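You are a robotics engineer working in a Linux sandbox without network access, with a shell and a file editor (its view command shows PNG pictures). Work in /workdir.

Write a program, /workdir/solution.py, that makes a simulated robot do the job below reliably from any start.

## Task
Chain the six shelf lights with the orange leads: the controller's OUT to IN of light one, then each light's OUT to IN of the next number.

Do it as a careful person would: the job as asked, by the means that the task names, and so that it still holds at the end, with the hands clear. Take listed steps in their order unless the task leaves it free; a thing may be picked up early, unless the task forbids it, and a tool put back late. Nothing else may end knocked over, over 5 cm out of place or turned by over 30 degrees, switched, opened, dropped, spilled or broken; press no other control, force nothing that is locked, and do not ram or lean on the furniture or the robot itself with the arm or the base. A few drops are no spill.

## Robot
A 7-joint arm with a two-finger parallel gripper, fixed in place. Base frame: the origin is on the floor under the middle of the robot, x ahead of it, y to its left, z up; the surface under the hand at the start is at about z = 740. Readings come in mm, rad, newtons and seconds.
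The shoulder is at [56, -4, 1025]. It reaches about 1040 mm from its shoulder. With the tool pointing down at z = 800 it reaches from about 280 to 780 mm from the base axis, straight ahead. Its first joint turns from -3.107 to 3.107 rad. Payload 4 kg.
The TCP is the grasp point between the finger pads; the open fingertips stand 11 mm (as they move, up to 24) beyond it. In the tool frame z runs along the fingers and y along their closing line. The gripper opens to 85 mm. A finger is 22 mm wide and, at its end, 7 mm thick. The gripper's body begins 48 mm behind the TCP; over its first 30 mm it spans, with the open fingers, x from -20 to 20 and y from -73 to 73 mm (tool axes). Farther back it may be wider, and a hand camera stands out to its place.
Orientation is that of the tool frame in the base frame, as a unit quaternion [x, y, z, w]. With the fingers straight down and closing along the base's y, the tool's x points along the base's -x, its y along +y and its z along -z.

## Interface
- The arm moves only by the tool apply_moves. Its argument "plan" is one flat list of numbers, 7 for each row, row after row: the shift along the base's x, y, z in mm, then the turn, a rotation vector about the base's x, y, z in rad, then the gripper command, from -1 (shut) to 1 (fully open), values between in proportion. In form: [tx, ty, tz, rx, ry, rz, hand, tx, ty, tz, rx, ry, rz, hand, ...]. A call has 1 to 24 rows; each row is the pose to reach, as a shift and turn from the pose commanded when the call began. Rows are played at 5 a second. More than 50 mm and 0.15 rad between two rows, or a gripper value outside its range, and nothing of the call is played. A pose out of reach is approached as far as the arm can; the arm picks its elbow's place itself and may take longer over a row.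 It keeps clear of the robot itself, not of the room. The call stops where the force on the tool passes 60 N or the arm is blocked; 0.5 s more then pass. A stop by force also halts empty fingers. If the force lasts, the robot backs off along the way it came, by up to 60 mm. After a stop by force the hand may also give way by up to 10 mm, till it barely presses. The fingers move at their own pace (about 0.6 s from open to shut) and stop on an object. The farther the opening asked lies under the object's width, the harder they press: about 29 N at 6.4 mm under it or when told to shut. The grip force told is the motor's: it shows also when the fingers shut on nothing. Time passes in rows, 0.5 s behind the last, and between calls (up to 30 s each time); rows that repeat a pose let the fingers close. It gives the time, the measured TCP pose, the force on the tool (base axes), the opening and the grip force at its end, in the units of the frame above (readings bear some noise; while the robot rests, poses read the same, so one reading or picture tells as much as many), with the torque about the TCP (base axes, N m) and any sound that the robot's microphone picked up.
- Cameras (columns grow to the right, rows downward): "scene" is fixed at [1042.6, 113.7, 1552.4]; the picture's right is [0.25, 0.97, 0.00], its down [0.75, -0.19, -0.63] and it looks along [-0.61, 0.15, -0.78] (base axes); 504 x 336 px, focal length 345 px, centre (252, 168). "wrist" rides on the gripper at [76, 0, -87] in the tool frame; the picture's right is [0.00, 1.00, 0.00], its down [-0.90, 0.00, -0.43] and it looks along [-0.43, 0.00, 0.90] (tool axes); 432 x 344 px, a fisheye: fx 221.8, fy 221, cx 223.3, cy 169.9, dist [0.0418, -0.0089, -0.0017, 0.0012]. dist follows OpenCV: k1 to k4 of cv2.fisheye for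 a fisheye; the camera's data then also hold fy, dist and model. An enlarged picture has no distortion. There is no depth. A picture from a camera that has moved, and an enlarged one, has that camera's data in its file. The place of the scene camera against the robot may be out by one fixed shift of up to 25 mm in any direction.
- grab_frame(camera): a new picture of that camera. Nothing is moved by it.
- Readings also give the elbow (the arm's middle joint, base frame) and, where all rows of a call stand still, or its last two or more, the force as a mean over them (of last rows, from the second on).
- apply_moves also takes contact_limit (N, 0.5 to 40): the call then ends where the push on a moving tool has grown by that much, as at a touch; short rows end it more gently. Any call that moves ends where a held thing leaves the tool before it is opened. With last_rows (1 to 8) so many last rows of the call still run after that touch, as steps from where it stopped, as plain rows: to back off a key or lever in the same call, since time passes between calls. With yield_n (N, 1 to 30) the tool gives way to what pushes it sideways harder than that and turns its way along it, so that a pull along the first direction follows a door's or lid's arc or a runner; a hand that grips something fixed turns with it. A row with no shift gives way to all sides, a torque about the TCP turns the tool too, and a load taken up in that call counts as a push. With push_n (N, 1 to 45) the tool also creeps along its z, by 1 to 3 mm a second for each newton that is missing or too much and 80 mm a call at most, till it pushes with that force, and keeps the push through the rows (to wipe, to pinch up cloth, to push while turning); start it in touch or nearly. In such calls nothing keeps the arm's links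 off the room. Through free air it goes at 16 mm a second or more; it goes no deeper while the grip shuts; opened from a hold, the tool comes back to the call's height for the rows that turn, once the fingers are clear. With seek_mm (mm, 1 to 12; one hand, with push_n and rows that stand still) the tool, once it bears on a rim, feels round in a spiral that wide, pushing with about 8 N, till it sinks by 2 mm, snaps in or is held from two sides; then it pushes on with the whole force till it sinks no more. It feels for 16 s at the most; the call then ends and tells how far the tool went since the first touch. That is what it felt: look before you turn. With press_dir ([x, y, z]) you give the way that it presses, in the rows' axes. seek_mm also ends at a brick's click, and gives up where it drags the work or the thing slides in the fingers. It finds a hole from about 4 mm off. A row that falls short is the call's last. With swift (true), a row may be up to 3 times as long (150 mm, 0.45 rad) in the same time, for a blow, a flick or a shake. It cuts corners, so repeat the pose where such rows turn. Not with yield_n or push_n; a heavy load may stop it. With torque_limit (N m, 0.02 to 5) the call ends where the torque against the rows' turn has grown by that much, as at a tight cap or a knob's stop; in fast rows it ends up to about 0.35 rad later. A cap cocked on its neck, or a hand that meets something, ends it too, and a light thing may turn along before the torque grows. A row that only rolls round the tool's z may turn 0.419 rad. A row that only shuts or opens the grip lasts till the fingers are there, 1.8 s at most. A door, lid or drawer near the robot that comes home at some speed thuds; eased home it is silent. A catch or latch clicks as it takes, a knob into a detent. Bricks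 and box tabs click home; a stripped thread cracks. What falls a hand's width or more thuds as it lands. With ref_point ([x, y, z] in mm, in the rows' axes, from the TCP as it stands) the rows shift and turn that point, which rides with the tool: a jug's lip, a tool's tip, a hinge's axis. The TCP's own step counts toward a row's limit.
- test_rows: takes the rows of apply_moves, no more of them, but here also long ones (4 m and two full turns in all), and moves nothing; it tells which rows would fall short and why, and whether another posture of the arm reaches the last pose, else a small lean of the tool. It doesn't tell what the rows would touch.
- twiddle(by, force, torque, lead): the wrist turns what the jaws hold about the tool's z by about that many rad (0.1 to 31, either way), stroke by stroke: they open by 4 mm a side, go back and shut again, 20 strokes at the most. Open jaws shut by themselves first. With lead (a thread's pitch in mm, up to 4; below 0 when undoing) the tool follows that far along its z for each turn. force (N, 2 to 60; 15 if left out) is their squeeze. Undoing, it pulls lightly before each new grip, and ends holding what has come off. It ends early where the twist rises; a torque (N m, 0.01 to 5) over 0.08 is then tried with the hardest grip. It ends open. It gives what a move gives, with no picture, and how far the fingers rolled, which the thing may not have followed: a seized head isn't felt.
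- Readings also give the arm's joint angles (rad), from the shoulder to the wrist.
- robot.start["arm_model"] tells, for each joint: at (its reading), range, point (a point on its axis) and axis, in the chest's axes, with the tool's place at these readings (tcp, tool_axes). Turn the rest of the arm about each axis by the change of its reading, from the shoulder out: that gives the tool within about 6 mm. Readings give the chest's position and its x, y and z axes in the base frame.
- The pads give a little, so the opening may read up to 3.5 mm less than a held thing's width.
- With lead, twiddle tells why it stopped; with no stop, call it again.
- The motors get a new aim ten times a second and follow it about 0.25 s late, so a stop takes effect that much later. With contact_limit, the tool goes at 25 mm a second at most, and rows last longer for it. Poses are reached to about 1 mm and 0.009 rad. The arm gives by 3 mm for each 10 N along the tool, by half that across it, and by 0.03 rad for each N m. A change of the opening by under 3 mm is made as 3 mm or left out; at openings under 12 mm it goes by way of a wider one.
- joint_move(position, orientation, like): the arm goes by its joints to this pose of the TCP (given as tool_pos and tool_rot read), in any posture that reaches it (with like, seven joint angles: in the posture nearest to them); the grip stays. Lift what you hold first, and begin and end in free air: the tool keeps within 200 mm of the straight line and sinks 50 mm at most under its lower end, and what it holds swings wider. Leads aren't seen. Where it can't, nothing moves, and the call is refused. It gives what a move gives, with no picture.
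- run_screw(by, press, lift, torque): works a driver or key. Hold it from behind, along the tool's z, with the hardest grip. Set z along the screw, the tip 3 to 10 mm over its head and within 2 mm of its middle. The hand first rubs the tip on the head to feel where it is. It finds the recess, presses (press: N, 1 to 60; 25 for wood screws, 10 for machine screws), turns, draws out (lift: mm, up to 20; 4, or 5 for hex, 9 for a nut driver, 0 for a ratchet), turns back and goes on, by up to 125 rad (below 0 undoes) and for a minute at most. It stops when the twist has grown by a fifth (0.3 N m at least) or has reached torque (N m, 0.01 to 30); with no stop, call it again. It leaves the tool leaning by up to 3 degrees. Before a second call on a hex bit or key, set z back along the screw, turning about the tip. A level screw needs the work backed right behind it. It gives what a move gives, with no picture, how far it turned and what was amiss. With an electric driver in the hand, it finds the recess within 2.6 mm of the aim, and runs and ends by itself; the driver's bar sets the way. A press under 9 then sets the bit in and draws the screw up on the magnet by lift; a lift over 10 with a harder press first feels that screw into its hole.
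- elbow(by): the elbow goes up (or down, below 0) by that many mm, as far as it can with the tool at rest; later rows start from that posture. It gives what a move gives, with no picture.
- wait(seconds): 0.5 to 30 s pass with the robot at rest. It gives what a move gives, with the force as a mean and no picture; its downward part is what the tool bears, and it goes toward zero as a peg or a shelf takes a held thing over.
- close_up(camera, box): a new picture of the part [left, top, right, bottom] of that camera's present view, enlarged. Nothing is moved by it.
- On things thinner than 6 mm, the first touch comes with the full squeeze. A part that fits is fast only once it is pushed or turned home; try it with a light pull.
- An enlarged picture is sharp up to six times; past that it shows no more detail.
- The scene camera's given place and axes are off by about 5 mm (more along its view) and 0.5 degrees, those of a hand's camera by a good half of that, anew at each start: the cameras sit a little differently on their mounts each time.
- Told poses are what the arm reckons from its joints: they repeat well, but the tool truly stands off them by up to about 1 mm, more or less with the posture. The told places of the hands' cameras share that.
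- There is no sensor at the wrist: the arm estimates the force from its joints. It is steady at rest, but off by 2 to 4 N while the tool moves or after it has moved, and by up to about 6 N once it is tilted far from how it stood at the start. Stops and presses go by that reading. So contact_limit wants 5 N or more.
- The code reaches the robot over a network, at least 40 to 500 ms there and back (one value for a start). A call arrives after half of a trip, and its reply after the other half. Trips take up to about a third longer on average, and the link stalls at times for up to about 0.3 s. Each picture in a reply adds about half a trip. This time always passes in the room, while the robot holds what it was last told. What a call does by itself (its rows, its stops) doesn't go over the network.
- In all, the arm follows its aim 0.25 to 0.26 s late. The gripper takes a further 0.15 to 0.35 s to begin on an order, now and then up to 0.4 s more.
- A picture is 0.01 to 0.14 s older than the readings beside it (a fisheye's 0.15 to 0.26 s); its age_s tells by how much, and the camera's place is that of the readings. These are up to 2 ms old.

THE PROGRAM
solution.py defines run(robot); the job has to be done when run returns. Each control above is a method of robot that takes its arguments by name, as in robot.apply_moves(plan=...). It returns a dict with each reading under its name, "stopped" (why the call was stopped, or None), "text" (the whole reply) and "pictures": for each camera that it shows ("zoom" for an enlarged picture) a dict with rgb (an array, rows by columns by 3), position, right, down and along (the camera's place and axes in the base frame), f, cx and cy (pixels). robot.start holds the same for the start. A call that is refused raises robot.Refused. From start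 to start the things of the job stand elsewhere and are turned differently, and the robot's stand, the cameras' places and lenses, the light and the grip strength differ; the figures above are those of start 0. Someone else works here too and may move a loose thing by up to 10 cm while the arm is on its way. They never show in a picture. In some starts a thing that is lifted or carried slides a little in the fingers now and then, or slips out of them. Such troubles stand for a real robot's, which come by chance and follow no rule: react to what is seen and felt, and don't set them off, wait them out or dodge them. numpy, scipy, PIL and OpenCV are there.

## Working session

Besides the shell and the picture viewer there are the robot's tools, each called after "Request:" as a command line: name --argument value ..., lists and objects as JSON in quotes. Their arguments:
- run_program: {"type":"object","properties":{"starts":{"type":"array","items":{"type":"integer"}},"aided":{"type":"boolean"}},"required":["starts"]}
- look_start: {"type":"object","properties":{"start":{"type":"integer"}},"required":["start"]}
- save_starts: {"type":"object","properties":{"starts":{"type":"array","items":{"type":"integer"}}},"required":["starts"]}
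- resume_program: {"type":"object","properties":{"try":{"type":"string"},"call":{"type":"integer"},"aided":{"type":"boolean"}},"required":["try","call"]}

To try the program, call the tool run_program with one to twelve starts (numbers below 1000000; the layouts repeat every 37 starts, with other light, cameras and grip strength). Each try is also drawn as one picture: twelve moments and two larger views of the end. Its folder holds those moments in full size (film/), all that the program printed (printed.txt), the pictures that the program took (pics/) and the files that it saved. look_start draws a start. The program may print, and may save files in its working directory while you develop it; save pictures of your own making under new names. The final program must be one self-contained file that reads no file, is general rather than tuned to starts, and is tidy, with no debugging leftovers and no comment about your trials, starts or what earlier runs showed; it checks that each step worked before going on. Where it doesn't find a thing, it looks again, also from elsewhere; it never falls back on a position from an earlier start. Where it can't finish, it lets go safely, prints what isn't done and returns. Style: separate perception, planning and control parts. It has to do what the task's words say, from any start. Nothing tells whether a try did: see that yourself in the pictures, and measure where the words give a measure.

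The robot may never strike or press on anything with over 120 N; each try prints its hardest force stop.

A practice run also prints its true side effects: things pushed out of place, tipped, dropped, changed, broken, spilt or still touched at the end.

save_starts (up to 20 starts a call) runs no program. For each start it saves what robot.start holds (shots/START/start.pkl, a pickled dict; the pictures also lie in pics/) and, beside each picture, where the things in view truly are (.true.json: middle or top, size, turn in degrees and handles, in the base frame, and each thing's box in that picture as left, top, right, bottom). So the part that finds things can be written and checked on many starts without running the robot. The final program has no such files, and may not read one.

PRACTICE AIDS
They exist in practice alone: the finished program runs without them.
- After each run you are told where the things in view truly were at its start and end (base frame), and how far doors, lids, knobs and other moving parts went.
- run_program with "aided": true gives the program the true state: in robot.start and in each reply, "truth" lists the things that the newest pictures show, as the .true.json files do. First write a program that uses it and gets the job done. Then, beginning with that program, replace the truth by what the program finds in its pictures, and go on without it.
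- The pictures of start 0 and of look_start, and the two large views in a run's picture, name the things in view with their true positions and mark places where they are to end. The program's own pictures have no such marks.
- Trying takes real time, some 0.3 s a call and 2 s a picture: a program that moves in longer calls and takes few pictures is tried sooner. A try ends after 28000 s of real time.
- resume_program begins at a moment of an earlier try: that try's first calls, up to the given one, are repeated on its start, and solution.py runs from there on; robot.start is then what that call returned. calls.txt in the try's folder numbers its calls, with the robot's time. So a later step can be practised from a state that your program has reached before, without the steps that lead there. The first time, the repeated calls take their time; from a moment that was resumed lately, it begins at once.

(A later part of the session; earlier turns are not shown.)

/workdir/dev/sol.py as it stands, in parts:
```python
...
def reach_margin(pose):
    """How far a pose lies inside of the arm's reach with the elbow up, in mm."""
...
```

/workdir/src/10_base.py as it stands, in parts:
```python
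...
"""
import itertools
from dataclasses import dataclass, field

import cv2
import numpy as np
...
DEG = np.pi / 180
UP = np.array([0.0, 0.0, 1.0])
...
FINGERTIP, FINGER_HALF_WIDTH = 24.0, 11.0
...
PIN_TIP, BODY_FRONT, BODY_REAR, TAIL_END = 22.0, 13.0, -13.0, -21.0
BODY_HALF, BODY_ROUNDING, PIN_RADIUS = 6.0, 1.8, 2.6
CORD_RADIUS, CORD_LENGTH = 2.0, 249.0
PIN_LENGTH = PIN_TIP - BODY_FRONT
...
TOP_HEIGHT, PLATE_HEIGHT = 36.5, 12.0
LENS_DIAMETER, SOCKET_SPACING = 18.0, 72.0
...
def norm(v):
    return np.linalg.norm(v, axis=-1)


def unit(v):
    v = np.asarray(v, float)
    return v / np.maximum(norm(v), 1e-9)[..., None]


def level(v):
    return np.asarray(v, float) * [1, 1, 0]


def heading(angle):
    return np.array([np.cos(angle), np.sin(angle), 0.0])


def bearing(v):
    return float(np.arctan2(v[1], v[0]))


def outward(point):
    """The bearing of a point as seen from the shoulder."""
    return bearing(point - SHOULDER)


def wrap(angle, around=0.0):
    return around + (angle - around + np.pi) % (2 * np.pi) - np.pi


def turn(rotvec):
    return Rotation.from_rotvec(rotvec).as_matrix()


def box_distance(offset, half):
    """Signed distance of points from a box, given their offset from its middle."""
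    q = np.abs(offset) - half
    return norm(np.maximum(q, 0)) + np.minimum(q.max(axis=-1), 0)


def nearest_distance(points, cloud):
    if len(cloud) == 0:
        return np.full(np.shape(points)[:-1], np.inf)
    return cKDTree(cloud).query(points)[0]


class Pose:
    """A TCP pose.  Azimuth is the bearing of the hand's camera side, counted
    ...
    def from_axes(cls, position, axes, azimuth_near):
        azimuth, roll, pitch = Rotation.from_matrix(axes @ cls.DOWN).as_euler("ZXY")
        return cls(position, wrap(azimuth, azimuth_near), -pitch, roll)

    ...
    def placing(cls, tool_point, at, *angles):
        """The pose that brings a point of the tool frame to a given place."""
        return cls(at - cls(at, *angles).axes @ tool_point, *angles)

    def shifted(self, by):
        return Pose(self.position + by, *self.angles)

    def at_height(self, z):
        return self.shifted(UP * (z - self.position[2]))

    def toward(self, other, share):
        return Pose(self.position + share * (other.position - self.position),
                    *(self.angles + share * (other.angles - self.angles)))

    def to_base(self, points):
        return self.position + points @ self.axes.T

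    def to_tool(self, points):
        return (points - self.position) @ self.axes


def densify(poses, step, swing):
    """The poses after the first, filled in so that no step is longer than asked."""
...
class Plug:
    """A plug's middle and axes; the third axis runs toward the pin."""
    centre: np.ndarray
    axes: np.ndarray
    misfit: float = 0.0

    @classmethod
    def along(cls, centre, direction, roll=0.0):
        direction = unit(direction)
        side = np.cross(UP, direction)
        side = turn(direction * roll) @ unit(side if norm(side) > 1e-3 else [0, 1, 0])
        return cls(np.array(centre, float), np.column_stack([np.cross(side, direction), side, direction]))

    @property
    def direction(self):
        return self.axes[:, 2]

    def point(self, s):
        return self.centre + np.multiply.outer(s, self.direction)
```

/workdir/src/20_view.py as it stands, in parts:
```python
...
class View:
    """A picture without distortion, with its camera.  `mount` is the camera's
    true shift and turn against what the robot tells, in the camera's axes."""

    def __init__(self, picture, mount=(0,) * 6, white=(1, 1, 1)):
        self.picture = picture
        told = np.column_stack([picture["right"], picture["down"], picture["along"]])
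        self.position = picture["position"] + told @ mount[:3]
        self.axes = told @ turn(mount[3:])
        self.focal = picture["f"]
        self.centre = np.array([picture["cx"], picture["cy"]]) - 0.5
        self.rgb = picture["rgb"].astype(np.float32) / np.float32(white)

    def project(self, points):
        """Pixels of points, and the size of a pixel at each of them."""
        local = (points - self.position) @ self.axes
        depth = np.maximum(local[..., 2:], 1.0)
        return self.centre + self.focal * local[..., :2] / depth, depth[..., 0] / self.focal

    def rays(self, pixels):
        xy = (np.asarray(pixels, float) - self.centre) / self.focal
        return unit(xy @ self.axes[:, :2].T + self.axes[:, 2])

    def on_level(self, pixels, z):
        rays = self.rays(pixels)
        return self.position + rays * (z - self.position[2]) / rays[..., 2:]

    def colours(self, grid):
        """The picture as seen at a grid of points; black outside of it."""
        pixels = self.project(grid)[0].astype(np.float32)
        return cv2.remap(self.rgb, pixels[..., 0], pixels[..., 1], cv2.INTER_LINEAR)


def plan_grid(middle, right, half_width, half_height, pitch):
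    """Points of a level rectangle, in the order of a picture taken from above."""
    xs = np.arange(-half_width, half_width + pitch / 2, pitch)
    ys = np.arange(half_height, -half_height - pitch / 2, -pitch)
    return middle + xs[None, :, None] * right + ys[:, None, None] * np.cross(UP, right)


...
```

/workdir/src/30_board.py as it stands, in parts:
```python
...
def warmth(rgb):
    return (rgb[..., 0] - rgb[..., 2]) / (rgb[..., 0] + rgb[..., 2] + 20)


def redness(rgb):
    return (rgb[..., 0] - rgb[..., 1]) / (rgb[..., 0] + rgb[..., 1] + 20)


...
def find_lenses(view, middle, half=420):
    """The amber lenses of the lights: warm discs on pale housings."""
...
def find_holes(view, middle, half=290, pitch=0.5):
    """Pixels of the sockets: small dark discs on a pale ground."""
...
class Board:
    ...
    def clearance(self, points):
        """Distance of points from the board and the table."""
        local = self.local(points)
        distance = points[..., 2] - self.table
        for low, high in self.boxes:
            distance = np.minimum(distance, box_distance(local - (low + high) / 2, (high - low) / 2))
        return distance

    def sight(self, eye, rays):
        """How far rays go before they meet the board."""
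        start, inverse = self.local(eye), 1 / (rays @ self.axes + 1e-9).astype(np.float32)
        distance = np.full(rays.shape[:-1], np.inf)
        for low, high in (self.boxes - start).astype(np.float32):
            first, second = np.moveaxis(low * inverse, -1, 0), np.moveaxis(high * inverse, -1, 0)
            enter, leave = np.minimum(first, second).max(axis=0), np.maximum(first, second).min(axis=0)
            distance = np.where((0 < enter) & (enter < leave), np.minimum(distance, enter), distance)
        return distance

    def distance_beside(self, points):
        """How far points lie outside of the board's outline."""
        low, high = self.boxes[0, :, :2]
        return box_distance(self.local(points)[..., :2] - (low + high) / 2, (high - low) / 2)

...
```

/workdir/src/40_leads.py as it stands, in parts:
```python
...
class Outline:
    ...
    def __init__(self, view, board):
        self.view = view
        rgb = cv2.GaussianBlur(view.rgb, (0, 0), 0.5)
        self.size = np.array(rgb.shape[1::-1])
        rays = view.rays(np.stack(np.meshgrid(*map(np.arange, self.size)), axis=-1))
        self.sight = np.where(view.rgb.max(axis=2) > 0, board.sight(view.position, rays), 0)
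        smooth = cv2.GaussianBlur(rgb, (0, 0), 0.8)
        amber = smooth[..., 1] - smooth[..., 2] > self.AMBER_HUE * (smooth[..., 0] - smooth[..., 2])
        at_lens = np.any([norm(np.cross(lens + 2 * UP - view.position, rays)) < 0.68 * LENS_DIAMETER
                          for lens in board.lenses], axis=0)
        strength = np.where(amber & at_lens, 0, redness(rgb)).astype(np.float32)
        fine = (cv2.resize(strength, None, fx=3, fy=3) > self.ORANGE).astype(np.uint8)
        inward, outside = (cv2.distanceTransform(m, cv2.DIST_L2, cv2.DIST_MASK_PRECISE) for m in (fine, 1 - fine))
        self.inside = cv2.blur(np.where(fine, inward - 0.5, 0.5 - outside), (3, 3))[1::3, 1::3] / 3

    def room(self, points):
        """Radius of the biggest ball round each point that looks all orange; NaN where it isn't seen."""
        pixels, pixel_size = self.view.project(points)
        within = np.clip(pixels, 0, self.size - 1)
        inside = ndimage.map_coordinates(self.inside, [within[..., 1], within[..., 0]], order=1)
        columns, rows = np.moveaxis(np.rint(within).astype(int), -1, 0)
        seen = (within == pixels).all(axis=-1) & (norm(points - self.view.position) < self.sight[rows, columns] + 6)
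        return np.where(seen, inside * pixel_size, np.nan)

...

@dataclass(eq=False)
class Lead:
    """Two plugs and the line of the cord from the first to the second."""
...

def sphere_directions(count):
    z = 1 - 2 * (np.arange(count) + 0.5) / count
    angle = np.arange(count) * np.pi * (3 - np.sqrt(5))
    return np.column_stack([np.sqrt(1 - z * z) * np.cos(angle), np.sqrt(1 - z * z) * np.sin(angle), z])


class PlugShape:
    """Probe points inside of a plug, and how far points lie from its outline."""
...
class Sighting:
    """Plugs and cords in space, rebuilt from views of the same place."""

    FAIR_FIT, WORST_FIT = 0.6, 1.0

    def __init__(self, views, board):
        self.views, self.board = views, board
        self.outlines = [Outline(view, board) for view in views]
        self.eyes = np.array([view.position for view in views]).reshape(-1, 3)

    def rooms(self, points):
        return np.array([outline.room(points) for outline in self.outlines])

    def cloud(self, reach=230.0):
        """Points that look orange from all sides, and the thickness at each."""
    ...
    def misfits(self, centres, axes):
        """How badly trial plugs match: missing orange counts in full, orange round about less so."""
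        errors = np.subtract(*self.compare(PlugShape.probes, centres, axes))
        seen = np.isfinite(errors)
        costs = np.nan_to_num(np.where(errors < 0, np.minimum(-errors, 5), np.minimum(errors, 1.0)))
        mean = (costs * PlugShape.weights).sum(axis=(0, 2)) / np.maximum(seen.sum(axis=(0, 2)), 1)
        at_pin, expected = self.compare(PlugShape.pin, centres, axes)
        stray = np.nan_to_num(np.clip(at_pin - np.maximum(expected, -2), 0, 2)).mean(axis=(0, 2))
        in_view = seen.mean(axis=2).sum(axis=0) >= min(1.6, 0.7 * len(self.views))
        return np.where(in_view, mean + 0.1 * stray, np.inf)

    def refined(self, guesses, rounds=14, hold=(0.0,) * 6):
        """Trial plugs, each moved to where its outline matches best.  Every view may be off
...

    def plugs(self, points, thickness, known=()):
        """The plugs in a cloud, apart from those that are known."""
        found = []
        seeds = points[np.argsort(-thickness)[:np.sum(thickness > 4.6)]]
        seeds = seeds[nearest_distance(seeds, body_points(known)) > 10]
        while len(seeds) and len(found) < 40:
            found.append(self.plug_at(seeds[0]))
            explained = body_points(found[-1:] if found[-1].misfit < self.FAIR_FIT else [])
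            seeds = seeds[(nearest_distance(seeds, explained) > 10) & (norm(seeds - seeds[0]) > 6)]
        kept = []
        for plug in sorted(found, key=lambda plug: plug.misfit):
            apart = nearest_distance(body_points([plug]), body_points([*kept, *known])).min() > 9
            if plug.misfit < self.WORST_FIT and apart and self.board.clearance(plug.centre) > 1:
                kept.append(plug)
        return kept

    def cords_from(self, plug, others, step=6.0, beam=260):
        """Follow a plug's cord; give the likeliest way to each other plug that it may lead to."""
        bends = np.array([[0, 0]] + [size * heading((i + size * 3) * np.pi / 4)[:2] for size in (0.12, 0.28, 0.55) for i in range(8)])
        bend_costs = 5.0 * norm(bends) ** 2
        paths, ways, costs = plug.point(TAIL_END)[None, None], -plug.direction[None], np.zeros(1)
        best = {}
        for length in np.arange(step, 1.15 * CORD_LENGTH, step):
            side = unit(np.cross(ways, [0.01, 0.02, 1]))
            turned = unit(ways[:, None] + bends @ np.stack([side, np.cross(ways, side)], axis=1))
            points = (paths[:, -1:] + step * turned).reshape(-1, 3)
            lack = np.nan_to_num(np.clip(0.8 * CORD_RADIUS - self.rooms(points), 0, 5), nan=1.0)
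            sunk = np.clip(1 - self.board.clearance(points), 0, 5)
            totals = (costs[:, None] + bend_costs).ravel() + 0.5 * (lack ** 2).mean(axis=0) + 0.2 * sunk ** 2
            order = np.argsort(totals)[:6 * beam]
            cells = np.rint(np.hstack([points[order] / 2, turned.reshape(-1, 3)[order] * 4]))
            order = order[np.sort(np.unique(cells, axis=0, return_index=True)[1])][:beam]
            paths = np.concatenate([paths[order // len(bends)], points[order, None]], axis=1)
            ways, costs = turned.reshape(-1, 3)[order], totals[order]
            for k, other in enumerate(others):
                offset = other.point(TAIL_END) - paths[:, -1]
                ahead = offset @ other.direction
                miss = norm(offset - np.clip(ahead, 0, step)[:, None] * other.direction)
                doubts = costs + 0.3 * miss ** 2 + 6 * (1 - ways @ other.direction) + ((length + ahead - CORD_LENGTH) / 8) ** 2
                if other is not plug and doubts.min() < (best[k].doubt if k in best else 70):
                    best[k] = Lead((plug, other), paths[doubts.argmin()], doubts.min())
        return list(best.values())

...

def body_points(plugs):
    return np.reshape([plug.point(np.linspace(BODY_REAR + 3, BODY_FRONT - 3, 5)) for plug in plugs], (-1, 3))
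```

```bash
cd /workdir && python3 - <<'E'
s=open('src/10_base.py').read()
s=s.replace("import itertools\nfrom dataclasses import dataclass, field\n","import itertools\nfrom dataclasses import dataclass\nfrom functools import lru_cache\n")
s=s.replace('''def nearest_distance(''','''def first_hit(eye, rays, boxes):
    """How far rays go before they meet one of the boxes, each given by two corners."""
    inverse = 1 / np.moveaxis(rays + 1e-9, -1, 0).astype(np.float32, order="C")
    distance = np.full(rays.shape[:-1], np.inf, np.float32)
    for corners in (boxes - eye).astype(np.float32):
        first, second = corners.reshape(2, 3, *[1] * distance.ndim) * inverse
        enter, leave = np.minimum(first, second).max(axis=0), np.maximum(first, second).min(axis=0)
        distance = np.where((0 < enter) & (enter < leave), np.minimum(distance, enter), distance)
    return distance


def nearest_distance(''')
s=s.rstrip('\n')+'''

    def in_tool(self, pose):
        return Plug(pose.to_tool(self.centre), pose.axes.T @ self.axes, self.misfit)

    def in_base(self, pose):
        return Plug(pose.to_base(self.centre), pose.axes @ self.axes, self.misfit)


def seated_plug(socket, roll=0.0):
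    return Plug.along(socket + UP * (BODY_FRONT - 0.5), -UP, roll)


def body_points(plugs):
    return np.reshape([plug.point(np.linspace(BODY_REAR + 3, BODY_FRONT - 3, 5)) for plug in plugs], (-1, 3))


@dataclass(eq=False)
class Lead:
    """Two plugs and the line of the cord from the first to the second."""
    plugs: tuple
    cord: np.ndarray
    doubt: float = 0.0

    def reversed(self):
        return Lead(self.plugs[::-1], self.cord[::-1], self.doubt)

    @property
    def points(self):
        return np.vstack([body_points(self.plugs), self.cord])


class HandShape:
    """The hand as boxes in the tool frame, each given by two corners."""

    FINGER = np.array([[[-11, 0, -14], [11, 8, FINGERTIP]], [[-13, 0, -30], [13, 20, -11]],
                       [[-13, 10, -48], [13, 33, -18]], [[-19, 4, -70], [19, 18, -28]]], float)
    BODY = np.array([[[-13, 25, -100], [13, 65, -48]], [[-13, -65, -100], [13, -25, -48]],
                     [[-20, -40, -80], [20, 40, -63]], [[-40, -40, -330], [40, 40, -78]],
                     [[-58, -20, -120], [-36, 20, -78]], [[60, -17, -120], [98, 17, -82]],
                     [[40, -17, -135], [85, 17, -105]], [[38, -46, -175], [74, 46, -141]]], float)

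    @classmethod
    def fingers(cls, gap):
        one = cls.FINGER + [0, gap / 2, 0]
        return np.concatenate([one, np.sort(one * [1, -1, 1], axis=1)])

    @classmethod
    def boxes(cls, gap):
        return np.concatenate([cls.fingers(gap), cls.BODY])

    @classmethod
    @lru_cache(None)
    def skin(cls, gap):
        """Points along the edges of the boxes."""
        points = []
        for low, high in cls.boxes(gap):
            spacing = 11 if high[2] > -20 else 25
            ticks = [np.linspace(a, b, int((b - a) / spacing) + 2) for a, b in zip(low, high)]
            grid = np.array(list(itertools.product(*ticks)))
            points.append(grid[((grid == low) | (grid == high)).sum(axis=1) >= 2])
        return np.concatenate(points)


'''
open('src/10_base.py','w').write(s)

s=open('src/20_view.py').read()
s=s.replace('''in the camera's axes."""

    def __init__(self, picture, mount=(0,) * 6, white=(1, 1, 1)):
        self.picture = picture
''','''in the camera's axes.
    `hand` is the pose and the gap of the hand, where it shows in the picture."""

    def __init__(self, picture, mount=(0,) * 6, white=(1, 1, 1), hand=None):
        self.picture, self.hand = picture, hand
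''')
open('src/20_view.py','w').write(s)

s=open('src/30_board.py').read()
a=s.index("        start, inverse = self.local(eye)"); b=s.index("    def distance_beside")
s=s[:a]+"        return first_hit(self.local(eye), rays @ self.axes, self.boxes)\n\n"+s[b:]
s=s.replace('''    @property
    def links(self):''','''    def corners(self, margin):
        """The corners of the board's outline, widened by a margin, on the table."""
        (left, near), (right, far) = self.boxes[0, :, :2] + [[-margin], [margin]]
        return self.middle + np.array([[left, near, -TOP_HEIGHT], [right, near, -TOP_HEIGHT],
                                       [right, far, -TOP_HEIGHT], [left, far, -TOP_HEIGHT]]) @ self.axes.T

    @property
    def sockets(self):
        return np.concatenate(self.links)

    @property
    def links(self):''')
s+='''def fit_scene_mount(picture, board):
    """The scene camera's true shift and turn, from where it sees the lenses and the sockets."""
    def fit(mount, pixels, known, reach):
        distances, nearest = cKDTree(known).query(View(picture, mount).on_level(pixels, known[0, 2]))
        points, pixels = known[nearest[distances < reach]], pixels[distances < reach]
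        if len(points) < 3:
            return mount
        camera = {**picture, "rgb": picture["rgb"][:1, :1]}
        return least_squares(lambda x: np.r_[(View(camera, x).project(points)[0] - pixels).ravel(), x[:3] / 40, x[3:] * 45],
                             mount, loss="soft_l1", x_scale="jac").x

    told = View(picture)
    lenses = told.project(np.reshape(find_lenses(told, board.middle + 2 * UP, 300), (-1, 3)))[0]
    mount = fit(np.zeros(6), lenses, board.lenses + 2 * UP, 45)
    return fit(mount, find_holes(View(picture, mount), board.middle), board.sockets, 4)


class Table:
    """Where there is bare table round the board, told by its colour."""

    PITCH = 5.0

    def __init__(self, views, board, lying):
        """`lying` are points of things that are known to lie on the table."""
        self.board = board
        grid = plan_grid(board.middle - UP * TOP_HEIGHT, board.axes[:, 0], 700, 700, self.PITCH)
        self.corner = grid[0, 0]
        certain = np.zeros(grid.shape[:2], np.uint8)
        hull = cv2.convexHull(np.rint(self.cells(np.vstack([lying, board.corners(0)]))).astype(np.int32))
        cv2.fillConvexPoly(certain, hull, 1)
        sample = (certain > 0) & (board.distance_beside(grid) > 25)
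        votes = np.zeros(certain.shape)
        for view in views:
            rgb = view.colours(grid)
            seen = rgb.min(axis=2) > 0
            if np.sum(seen & sample) > 200:
                tint = np.dstack([cv2.medianBlur(warmth(rgb), 5), 1.5 * cv2.medianBlur(redness(rgb), 5)])
                alike = norm(tint - np.median(tint[seen & sample], axis=0)) < 0.04
                votes += np.where(alike, 1, -2) * seen
        near = ndimage.distance_transform_edt(certain == 0) * self.PITCH < 130
        labels = ndimage.label(ndimage.binary_opening((certain > 0) | (near & (votes > 0)), iterations=2))[0]
        self.depth = ndimage.distance_transform_edt(labels == labels[certain > 0].max()) * self.PITCH

    def cells(self, points):
        return ((points - self.corner) @ self.board.axes)[..., :2] * [1, -1] / self.PITCH

    def margin(self, points):
        """How far points lie inside of the table's known part."""
        return ndimage.map_coordinates(self.depth, np.atleast_2d(self.cells(points)).T[::-1], order=1)


'''
open('src/30_board.py','w').write(s)

s=open('src/40_leads.py').read()
a=s.index("@dataclass(eq=False)\nclass Lead"); b=s.index("def sphere_directions")
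s=s[:a]+s[b:]
s=s[:s.index("def body_points")]
s=s.replace('''        smooth = cv2.GaussianBlur(rgb, (0, 0), 0.8)
''','''        if view.hand:
            pose, gap = view.hand
            self.sight = np.minimum(self.sight, first_hit(pose.to_tool(view.position), rays @ pose.axes, HandShape.boxes(gap)))
        smooth = cv2.GaussianBlur(rgb, (0, 0), 0.8)
''')
s=s.replace("board.sight(view.position, rays), 0)","board.sight(view.position, rays) + 5, 0)").replace("self.sight[rows, columns] + 6)","self.sight[rows, columns])")
s=s.replace('''        at_lens = np.any([norm(np.cross(lens + 2 * UP - view.position, rays)) < 0.68 * LENS_DIAMETER
                          for lens in board.lenses], axis=0)
''','''        lenses = board.lenses + 2 * UP - view.position
        at_lens = (norm(lenses) ** 2 - (rays @ lenses.T) ** 2 < (0.68 * LENS_DIAMETER) ** 2).any(axis=2)
''')
s=s.replace("in_view = seen.mean(axis=2).sum(axis=0) >= min(1.6, 0.7 * len(self.views))","in_view = np.average(seen, 2, PlugShape.weights).sum(axis=0) >= min(1.75, 0.6 * len(self.views))")
s=s.replace("best[k].doubt if k in best else 70","best[k].doubt if k in best else self.WORST_DOUBT")
s=s.replace("FAIR_FIT, WORST_FIT = 0.6, 1.0","FAIR_FIT, WORST_FIT, WORST_DOUBT = 0.6, 1.0, 30.0")
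s=s.replace('''    def plugs(self, points, thickness, known=()):
        """The plugs in a cloud, apart from those that are known."""
        found = []
''','''    def plug_in(self, socket):
        """The plug that stands in a socket, or None."""
        plug = self.refined([seated_plug(socket, roll * DEG) for roll in (0, 30, 60)], hold=(0.3, 0.3, 0.1, 100, 100, 0))[0]
        offset = plug.centre - seated_plug(socket).centre
        stands = norm(level(offset)) < 3.5 and abs(offset[2]) < 9 and plug.direction[2] < -0.96
        return plug if stands and plug.misfit < 1.3 and not self.refutes(body_points([plug]), 4.0) else None

    def shows(self, points):
        return np.isfinite(self.rooms(points)).sum(axis=0).min() >= 2

    def refutes(self, points, room=-2.5):
        """Whether points of a thing turn out not to be orange."""
        return np.sum((self.rooms(points) < room).sum(axis=0) >= min(2, len(self.views))) >= 2

    def plugs(self, known=()):
        """The plugs in view, apart from those that are known."""
        found = []
        points, thickness = self.cloud()
''')
open('src/40_leads.py','w').write(s)
E
cat > src/55_plan.py <<'E'
# --------------------------------------------------------------------------
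# Planning: grips and ways
# --------------------------------------------------------------------------

GRIP_GAP, OPEN_GAPS = 2 * BODY_HALF, (28.0, 21.0)
HOVER = 12.0
BEND_LENGTH = 30.0


class Obstacles:
    """What the hand should keep clear of.  Cords in the air give way, so they cost little."""

    def __init__(self, board, plugs, cords):
        self.board = board
        cord = np.concatenate([np.zeros((0, 3)), *cords])
        stiff = np.reshape([plug.point(np.array([-17.0, -8, 0, 8, 15])) for plug in plugs], (-1, 3))
        seated = nearest_distance(level(stiff), level(board.sockets)) < 5
        self.points = np.vstack([cord, stiff])
        self.radii = np.r_[np.full(len(cord), CORD_RADIUS), np.tile([4.0, 7, 7, 7, 4], len(plugs))]
        self.weights = np.r_[np.where(board.clearance(cord) < 8, 0.3, 0.03), np.where(seated, 3.0, 0.7)]

    def overlap(self, distances, margin):
        return self.weights @ np.clip(self.radii + margin - distances, 0, 20)

    def cost(self, pose, gap, held=None):
        """How much the hand at a pose, with the plug that it holds, is in the way of things."""
        skin = HandShape.skin(gap)
        points = pose.to_base(skin)
        low = points[:, 2] < self.board.top + 5
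        if np.any(self.board.clearance(points[low]) < np.where(skin[low, 2] > 0, 0.4, 3.0)):
            return np.inf
        boxes = HandShape.boxes(gap)
        local = pose.to_tool(self.points)
        distances = box_distance(local[:, None] - boxes.mean(axis=1), np.ptp(boxes, axis=1) / 2).min(axis=1)
        if held:
            along = np.clip((local - held.centre) @ held.direction, TAIL_END - 25, PIN_TIP)
            distances = np.minimum(distances, norm(local - held.point(along)) - BODY_HALF)
        return self.overlap(distances, 2.0)

    def way_cost(self, poses, held):
        """The worst moment of a way, the arm's reach included."""
        dense = densify(poses, 22, 0.3)
        strain = max(map(strain_of, dense))
        return strain if strain == np.inf else strain + max(self.cost(pose, GRIP_GAP, held) for pose in dense)


def strain_of(pose):
    """A cost that grows toward the limits of the arm's reach and of its last joint."""
    margin = reach_margin(pose)
    twist = abs(pose.azimuth - outward(pose.position))
    if margin < 0 or twist > 190 * DEG:
        return np.inf
    return 1.5 * max(0.0, 1 - margin / 25) + 3 * (max(0.0, twist - 140 * DEG) / (40 * DEG)) ** 2


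@dataclass
class Grip:
    """A way to take a plug.  `slant` is the angle between the pin and the fingers."""
    plug: Plug
    pose: Pose
    gap: float
    slant: float
    cost: float

    @property
    def held(self):
        """The plug in the tool frame, once the fingers have squared it up."""
        return Plug(self.pose.to_tool(self.plug.centre), turn([0, self.slant, 0]))

    def backed(self, distance):
        return self.pose.shifted(distance * unit(UP - self.pose.axes[:, 2]))


def gripping_pose(plug, roll, slant, depth):
    """The fingertips reach `depth` past the plug's axis and leave the front of its body free."""
    frame = Plug.along(plug.centre, plug.direction, roll + np.pi).axes
    above = FINGERTIP * np.sin(slant) + FINGER_HALF_WIDTH * np.cos(slant) - depth
    ahead = BODY_FRONT - 4 - FINGERTIP * np.cos(slant) - FINGER_HALF_WIDTH * np.sin(slant)
    return Pose.from_axes(plug.centre + frame @ [above, 0, ahead], frame @ turn([0, -slant, 0]), outward(plug.centre))


def grips_of(plug, obstacles):
    """The best grip of a plug for each slant, cheapest first."""
    steep = plug.direction[2] < -0.85
    rolls = np.arange(-180, 180, 15) if steep else np.arange(-45, 46, 15)
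    best = []
    for slant in np.array([15, 22, 30, 35, 42, 50]) * DEG:
        options = []
        for roll, depth in itertools.product(rolls * DEG, (12.0, 8.0, 5.0, 3.0)):
            pose = gripping_pose(plug, roll, slant, depth)
            skew = np.arccos(np.clip(np.abs(pose.axes[:, 1] @ plug.axes[:, :2]).max(), 0, 1))
            cost = (strain_of(pose) + (skew / (25 * DEG)) ** 4 + (pose.roll / (25 * DEG)) ** 2
                    + 12 / depth ** 2 + 0.6 * ((slant - 35 * DEG) / (15 * DEG)) ** 2)
            if cost < 12 and pose.axes[2, 2] < -0.45:
                options += [Grip(plug, pose, gap, slant, cost + extra) for gap, extra in zip(OPEN_GAPS, (0, 0.7))]
        cheapest = None
        for grip in sorted(options, key=lambda grip: grip.cost):
            if cheapest and cheapest.cost <= grip.cost:
                break
            grip.cost += obstacles.cost(grip.pose, GRIP_GAP)
            if grip.cost < np.inf:
                grip.cost += max(obstacles.cost(grip.backed(distance), grip.gap) for distance in (0, 12, 30, 60))
            if grip.cost < (cheapest.cost if cheapest else np.inf):
                cheapest = grip
        best += [cheapest] if cheapest else []
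    return sorted(best, key=lambda grip: grip.cost)


def plugging_pose(held, tip, azimuth):
    """The pose in which the held plug points straight down, with its pin's tip at a place."""
    return Pose.placing(held.point(PIN_TIP), tip, azimuth, -np.arctan2(held.direction[0], held.direction[2]))


def leans_at(socket, held, obstacles):
    """The azimuths at which a plug can be pushed into a socket, each with its cost."""
    leans = []
    for azimuth in outward(socket) + np.arange(-180, 181, 12) * DEG:
        poses = [plugging_pose(held, socket + UP * height, azimuth) for height in (-PIN_LENGTH, 25)]
        cost = max(map(strain_of, poses))
        if cost < np.inf:
            cost += max(obstacles.cost(pose, OPEN_GAPS[1]) for pose in poses)
        if cost < np.inf:
            leans.append((azimuth, cost))
    return leans


def cord_needed(first, second):
    """The length of cord that joins two plugs without a sharp bend."""
    chord = second.point(TAIL_END) - first.point(TAIL_END)
    cosines = np.array([-first.direction @ unit(chord), second.direction @ unit(chord)])
    return norm(chord) + np.sum(1.6 * BEND_LENGTH * (1 - np.sqrt((1 + np.clip(cosines, -1, 1)) / 2)))


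def arch_cost(azimuth, picked_at, lying, final):
    """How much the cord is twisted and wound round the hand as a lead's second plug goes in.
    `lying` and `final` are this plug's bearings from the first one."""
    final = wrap(final, lying)
    twist = azimuth - picked_at + wrap(picked_at - lying) + 2 * (lying - final)
    return 1.5 * (twist / (100 * DEG)) ** 2 + 1.5 * (wrap(azimuth - final) / (100 * DEG)) ** 4 + abs(lying - final) / (70 * DEG)


@dataclass
class Plan:
    """Take a plug, carry it along `way` and push it into a socket from the way's end."""
    grip: Grip
    way: list
    socket: np.ndarray
    cost: float
    trailing: np.ndarray = None


def closing_way(grip, anchor, socket, azimuth, height):
    """Swing a lead's loose plug round its seated one to a socket, `height` above the lights."""
    held, end = grip.held, plugging_pose(grip.held, socket + UP * HOVER, azimuth)
    start, goal = level(grip.plug.centre - anchor.centre), level(socket - anchor.centre)
    way = [grip.pose.shifted(20 * UP - 8 * unit(start))]
    for share in np.linspace(0, 1, 5):
        angles = grip.pose.toward(end, share).angles
        side = heading(bearing(start) + share * wrap(bearing(goal) - bearing(start)))
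        hub = level(anchor.centre) + UP * (socket[2] + height + PIN_TIP)
        widest = norm(goal) + (1 - share) * (max(norm(start) - 25, min(norm(start), 100)) - norm(goal))
        poses = (Pose.placing(held.centre, hub + side * (widest - less), *angles) for less in np.arange(0, 1 + 90 * (1 - share), 10))
        way.append(next((pose for pose in poses if cord_needed(anchor, held.in_base(pose)) < CORD_LENGTH - 20), None))
    return None if None in way else way + [end]


def closing_plans(lead, socket, obstacles):
    """Plans that bring the second plug of a lead, whose first one is seated, into a socket."""
    anchor, plug = lead.plugs
    lying, final = bearing(plug.centre - anchor.centre), bearing(socket - anchor.centre)
    options = [(grip.cost + cost + arch_cost(azimuth, grip.pose.azimuth, lying, final), grip, azimuth)
               for grip in grips_of(plug, obstacles) for azimuth, cost in leans_at(socket, grip.held, obstacles)]
    plans = []
    for cost, grip, azimuth in sorted(options, key=lambda option: option[0]):
        ways = [(closing_way(grip, anchor, socket, azimuth, height), height) for height in (22, 55, 90, 125)]
        rated = [Plan(grip, way, socket, cost + 0.6 * obstacles.way_cost(way, grip.held) + height / 150) for way, height in ways if way]
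        plans += sorted((plan for plan in rated if plan.cost < np.inf), key=lambda plan: plan.cost)[:1]
        if len(plans) == 16:
            break
    return sorted(plans, key=lambda plan: plan.cost)


TRAIL = 218.0
HANG = CORD_LENGTH - 2 * BEND_LENGTH + PIN_TIP - TAIL_END


def landing_way(held, socket, azimuth, spot):
    """Set the hanging plug of a lead down at a spot and draw the held one from there to a socket."""
    stem = PIN_TIP - TAIL_END
    start = level(spot) + 2 * BEND_LENGTH * heading(azimuth)
    tips = [start + UP * (spot[2] + HANG - stem + 35), start + UP * (spot[2] + HANG - stem - 4)]
    for share in (0.35, 0.65, 0.85):
        place = start + share * (level(socket) - start)
        rise = np.sqrt(max((HANG + 4) ** 2 - norm(place - level(spot)) ** 2, 0)) - stem
        tips.append(place + UP * np.clip(spot[2] + rise, socket[2] + HOVER + 10, tips[-1][2]))
    return [plugging_pose(held, tip, azimuth) for tip in [*tips, socket + UP * HOVER]]


def landing_spots(socket, board, table, obstacles):
    """Places on the table where the far plug of a lead that is plugged into a socket can be left."""
    spots = []
    for angle in np.arange(0, 360, 8) * DEG:
        spot = level(socket) + TRAIL * heading(angle) + UP * board.table
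        plug = Plug.along(spot - 17 * heading(angle) + 15 * UP, heading(angle) - 0.8 * UP)
        margin, beside = table.margin(spot)[0], board.distance_beside(plug.centre)
        if margin < 15 or beside < 8:
            continue
        pose = gripping_pose(plug, 0, 35 * DEG, 8)
        shares = np.linspace(0.1, 1, 20)[:, None]
        cord = socket + shares * (plug.centre - socket) + UP * (35 * (1 - shares) + 55 * np.sin(np.pi * shares ** 0.7))
        crossing = obstacles.overlap(nearest_distance(level(obstacles.points), level(cord)), 10)
        cost = (strain_of(pose) + min(obstacles.cost(pose, OPEN_GAPS[0]), 10) + min(crossing, 4)
                + 3 * max(0, 1 - margin / 55) + 3 * max(0, 1 - beside / 32))
        if cost < np.inf:
            spots.append((spot, pose.azimuth, cost))
    return spots


def landings(link, held, board, table, obstacles):
    """Ways to begin a link: cost, the socket to begin with, the hand's way and the far plug's place."""
    options = []
    for first, second in (link, link[::-1]):
        slim = Plug(np.array([-2.0, 0, 17]), turn([0, 18 * DEG, 0]))
        closings = leans_at(second, held, obstacles) + [(a, cost + 1) for a, cost in leans_at(second, slim, obstacles)]
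        leans = leans_at(first, held, obstacles)
        for spot, lying, spot_cost in landing_spots(first, board, table, obstacles) if closings else []:
            closing = min(cost + arch_cost(azimuth, lying, lying, bearing(second - first)) for azimuth, cost in closings)
            rated = [(spot_cost + closing + cost + 2 * (wrap(azimuth + np.pi - lying) / (100 * DEG)) ** 4, first, azimuth, spot)
                     for azimuth, cost in leans]
            options += sorted(rated, key=lambda option: option[0])[:4]
    found = []
    for cost, socket, azimuth, spot in sorted(options, key=lambda option: option[0])[:60]:
        way = landing_way(held, socket, azimuth, spot)
        found.append((cost + 0.6 * obstacles.way_cost(way, held), socket, way, spot))
    return [option for option in found if option[0] < np.inf]


def detour(start, goal, board):
    """The corners by which a hanging plug gets round the board."""
    corners = list(level(board.corners(35)))
    routes = [[], *([corner] for corner in corners), *map(list, itertools.permutations(corners, 2))]

    def length(route):
        points = np.array([level(start), *route, level(goal)])
        samples = np.linspace(points[:-1], points[1:], 20)
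        return norm(np.diff(points, axis=0)).sum() + 20 * max(0, -board.distance_beside(samples).min())

    return min(routes, key=length)


def hanging_way(grip, end, board):
    """Lift a lead by one plug till it hangs free, and carry it to where its landing begins."""
    held, height = grip.held, end.position[2]
    start, goal = grip.plug.centre, held.in_base(end).centre
    toward_board = unit(level(board.middle - start)) * np.clip(board.distance_beside(start) - 45, 0, 50)
    lifted = Pose.placing(held.centre, start + toward_board, grip.pose.azimuth, min(grip.pose.tilt, 20 * DEG)).at_height(height + 15)
    for _ in range(30):
        if reach_margin(lifted) < 25:
            lifted = lifted.shifted(-10 * heading(outward(lifted.position)))
    places = np.array([level(lifted.position), *detour(lifted.position, goal, board), level(end.position)])
    shares = np.cumsum(norm(np.diff(places, axis=0)) + 1)
    turning = [Pose(place + UP * (height + 10), *lifted.toward(end, share / shares[-1]).angles)
               for place, share in zip(places[1:-1], shares)]
    return [grip.pose.shifted(30 * UP), lifted, *turning]


def opening_plans(link, choices, board, table, standing):
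    """Plans that bring a plug of a loose lead into one of a link's sockets.  `choices` lists for each
    plug its lead, the obstacles round it and the points of the other loose leads; `standing`
    are the obstacles on the board."""
    by_slant, options = {}, []
    for lead, obstacles, others in choices:
        nearness = nearest_distance(lead.cord, others)
        tangle = 2 * np.any(nearness < 8) + 3 * np.any(nearness[:len(nearness) // 3] < 8)
        for grip in grips_of(lead.plugs[0], obstacles)[:2]:
            if grip.slant not in by_slant:
                by_slant[grip.slant] = landings(link, grip.held, board, table, standing)
            rated = [(grip.cost + tangle + cost + 4 * max(0, 1 - nearest_distance(spot, others) / 45)
                      + norm(spot - grip.plug.centre) / 150 + abs(way[0].azimuth - grip.pose.azimuth) / (200 * DEG),
                      grip, socket, way[0].azimuth, spot) for cost, socket, way, spot in by_slant[grip.slant]]
            options += sorted(rated, key=lambda option: option[0])[:5]
    plans = []
    for cost, grip, socket, azimuth, spot in sorted(options, key=lambda option: option[0])[:50]:
        landing = landing_way(grip.held, socket, azimuth, spot)
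        way = hanging_way(grip, landing[0], board) + landing
        strain = max(map(strain_of, densify(way[:1 - len(landing)], 50, 0.3)))
        if strain < np.inf:
            plans.append(Plan(grip, way, socket, cost + 0.5 * strain, spot))
    return sorted(plans, key=lambda plan: plan.cost)


E
```

```text
(no output)
```

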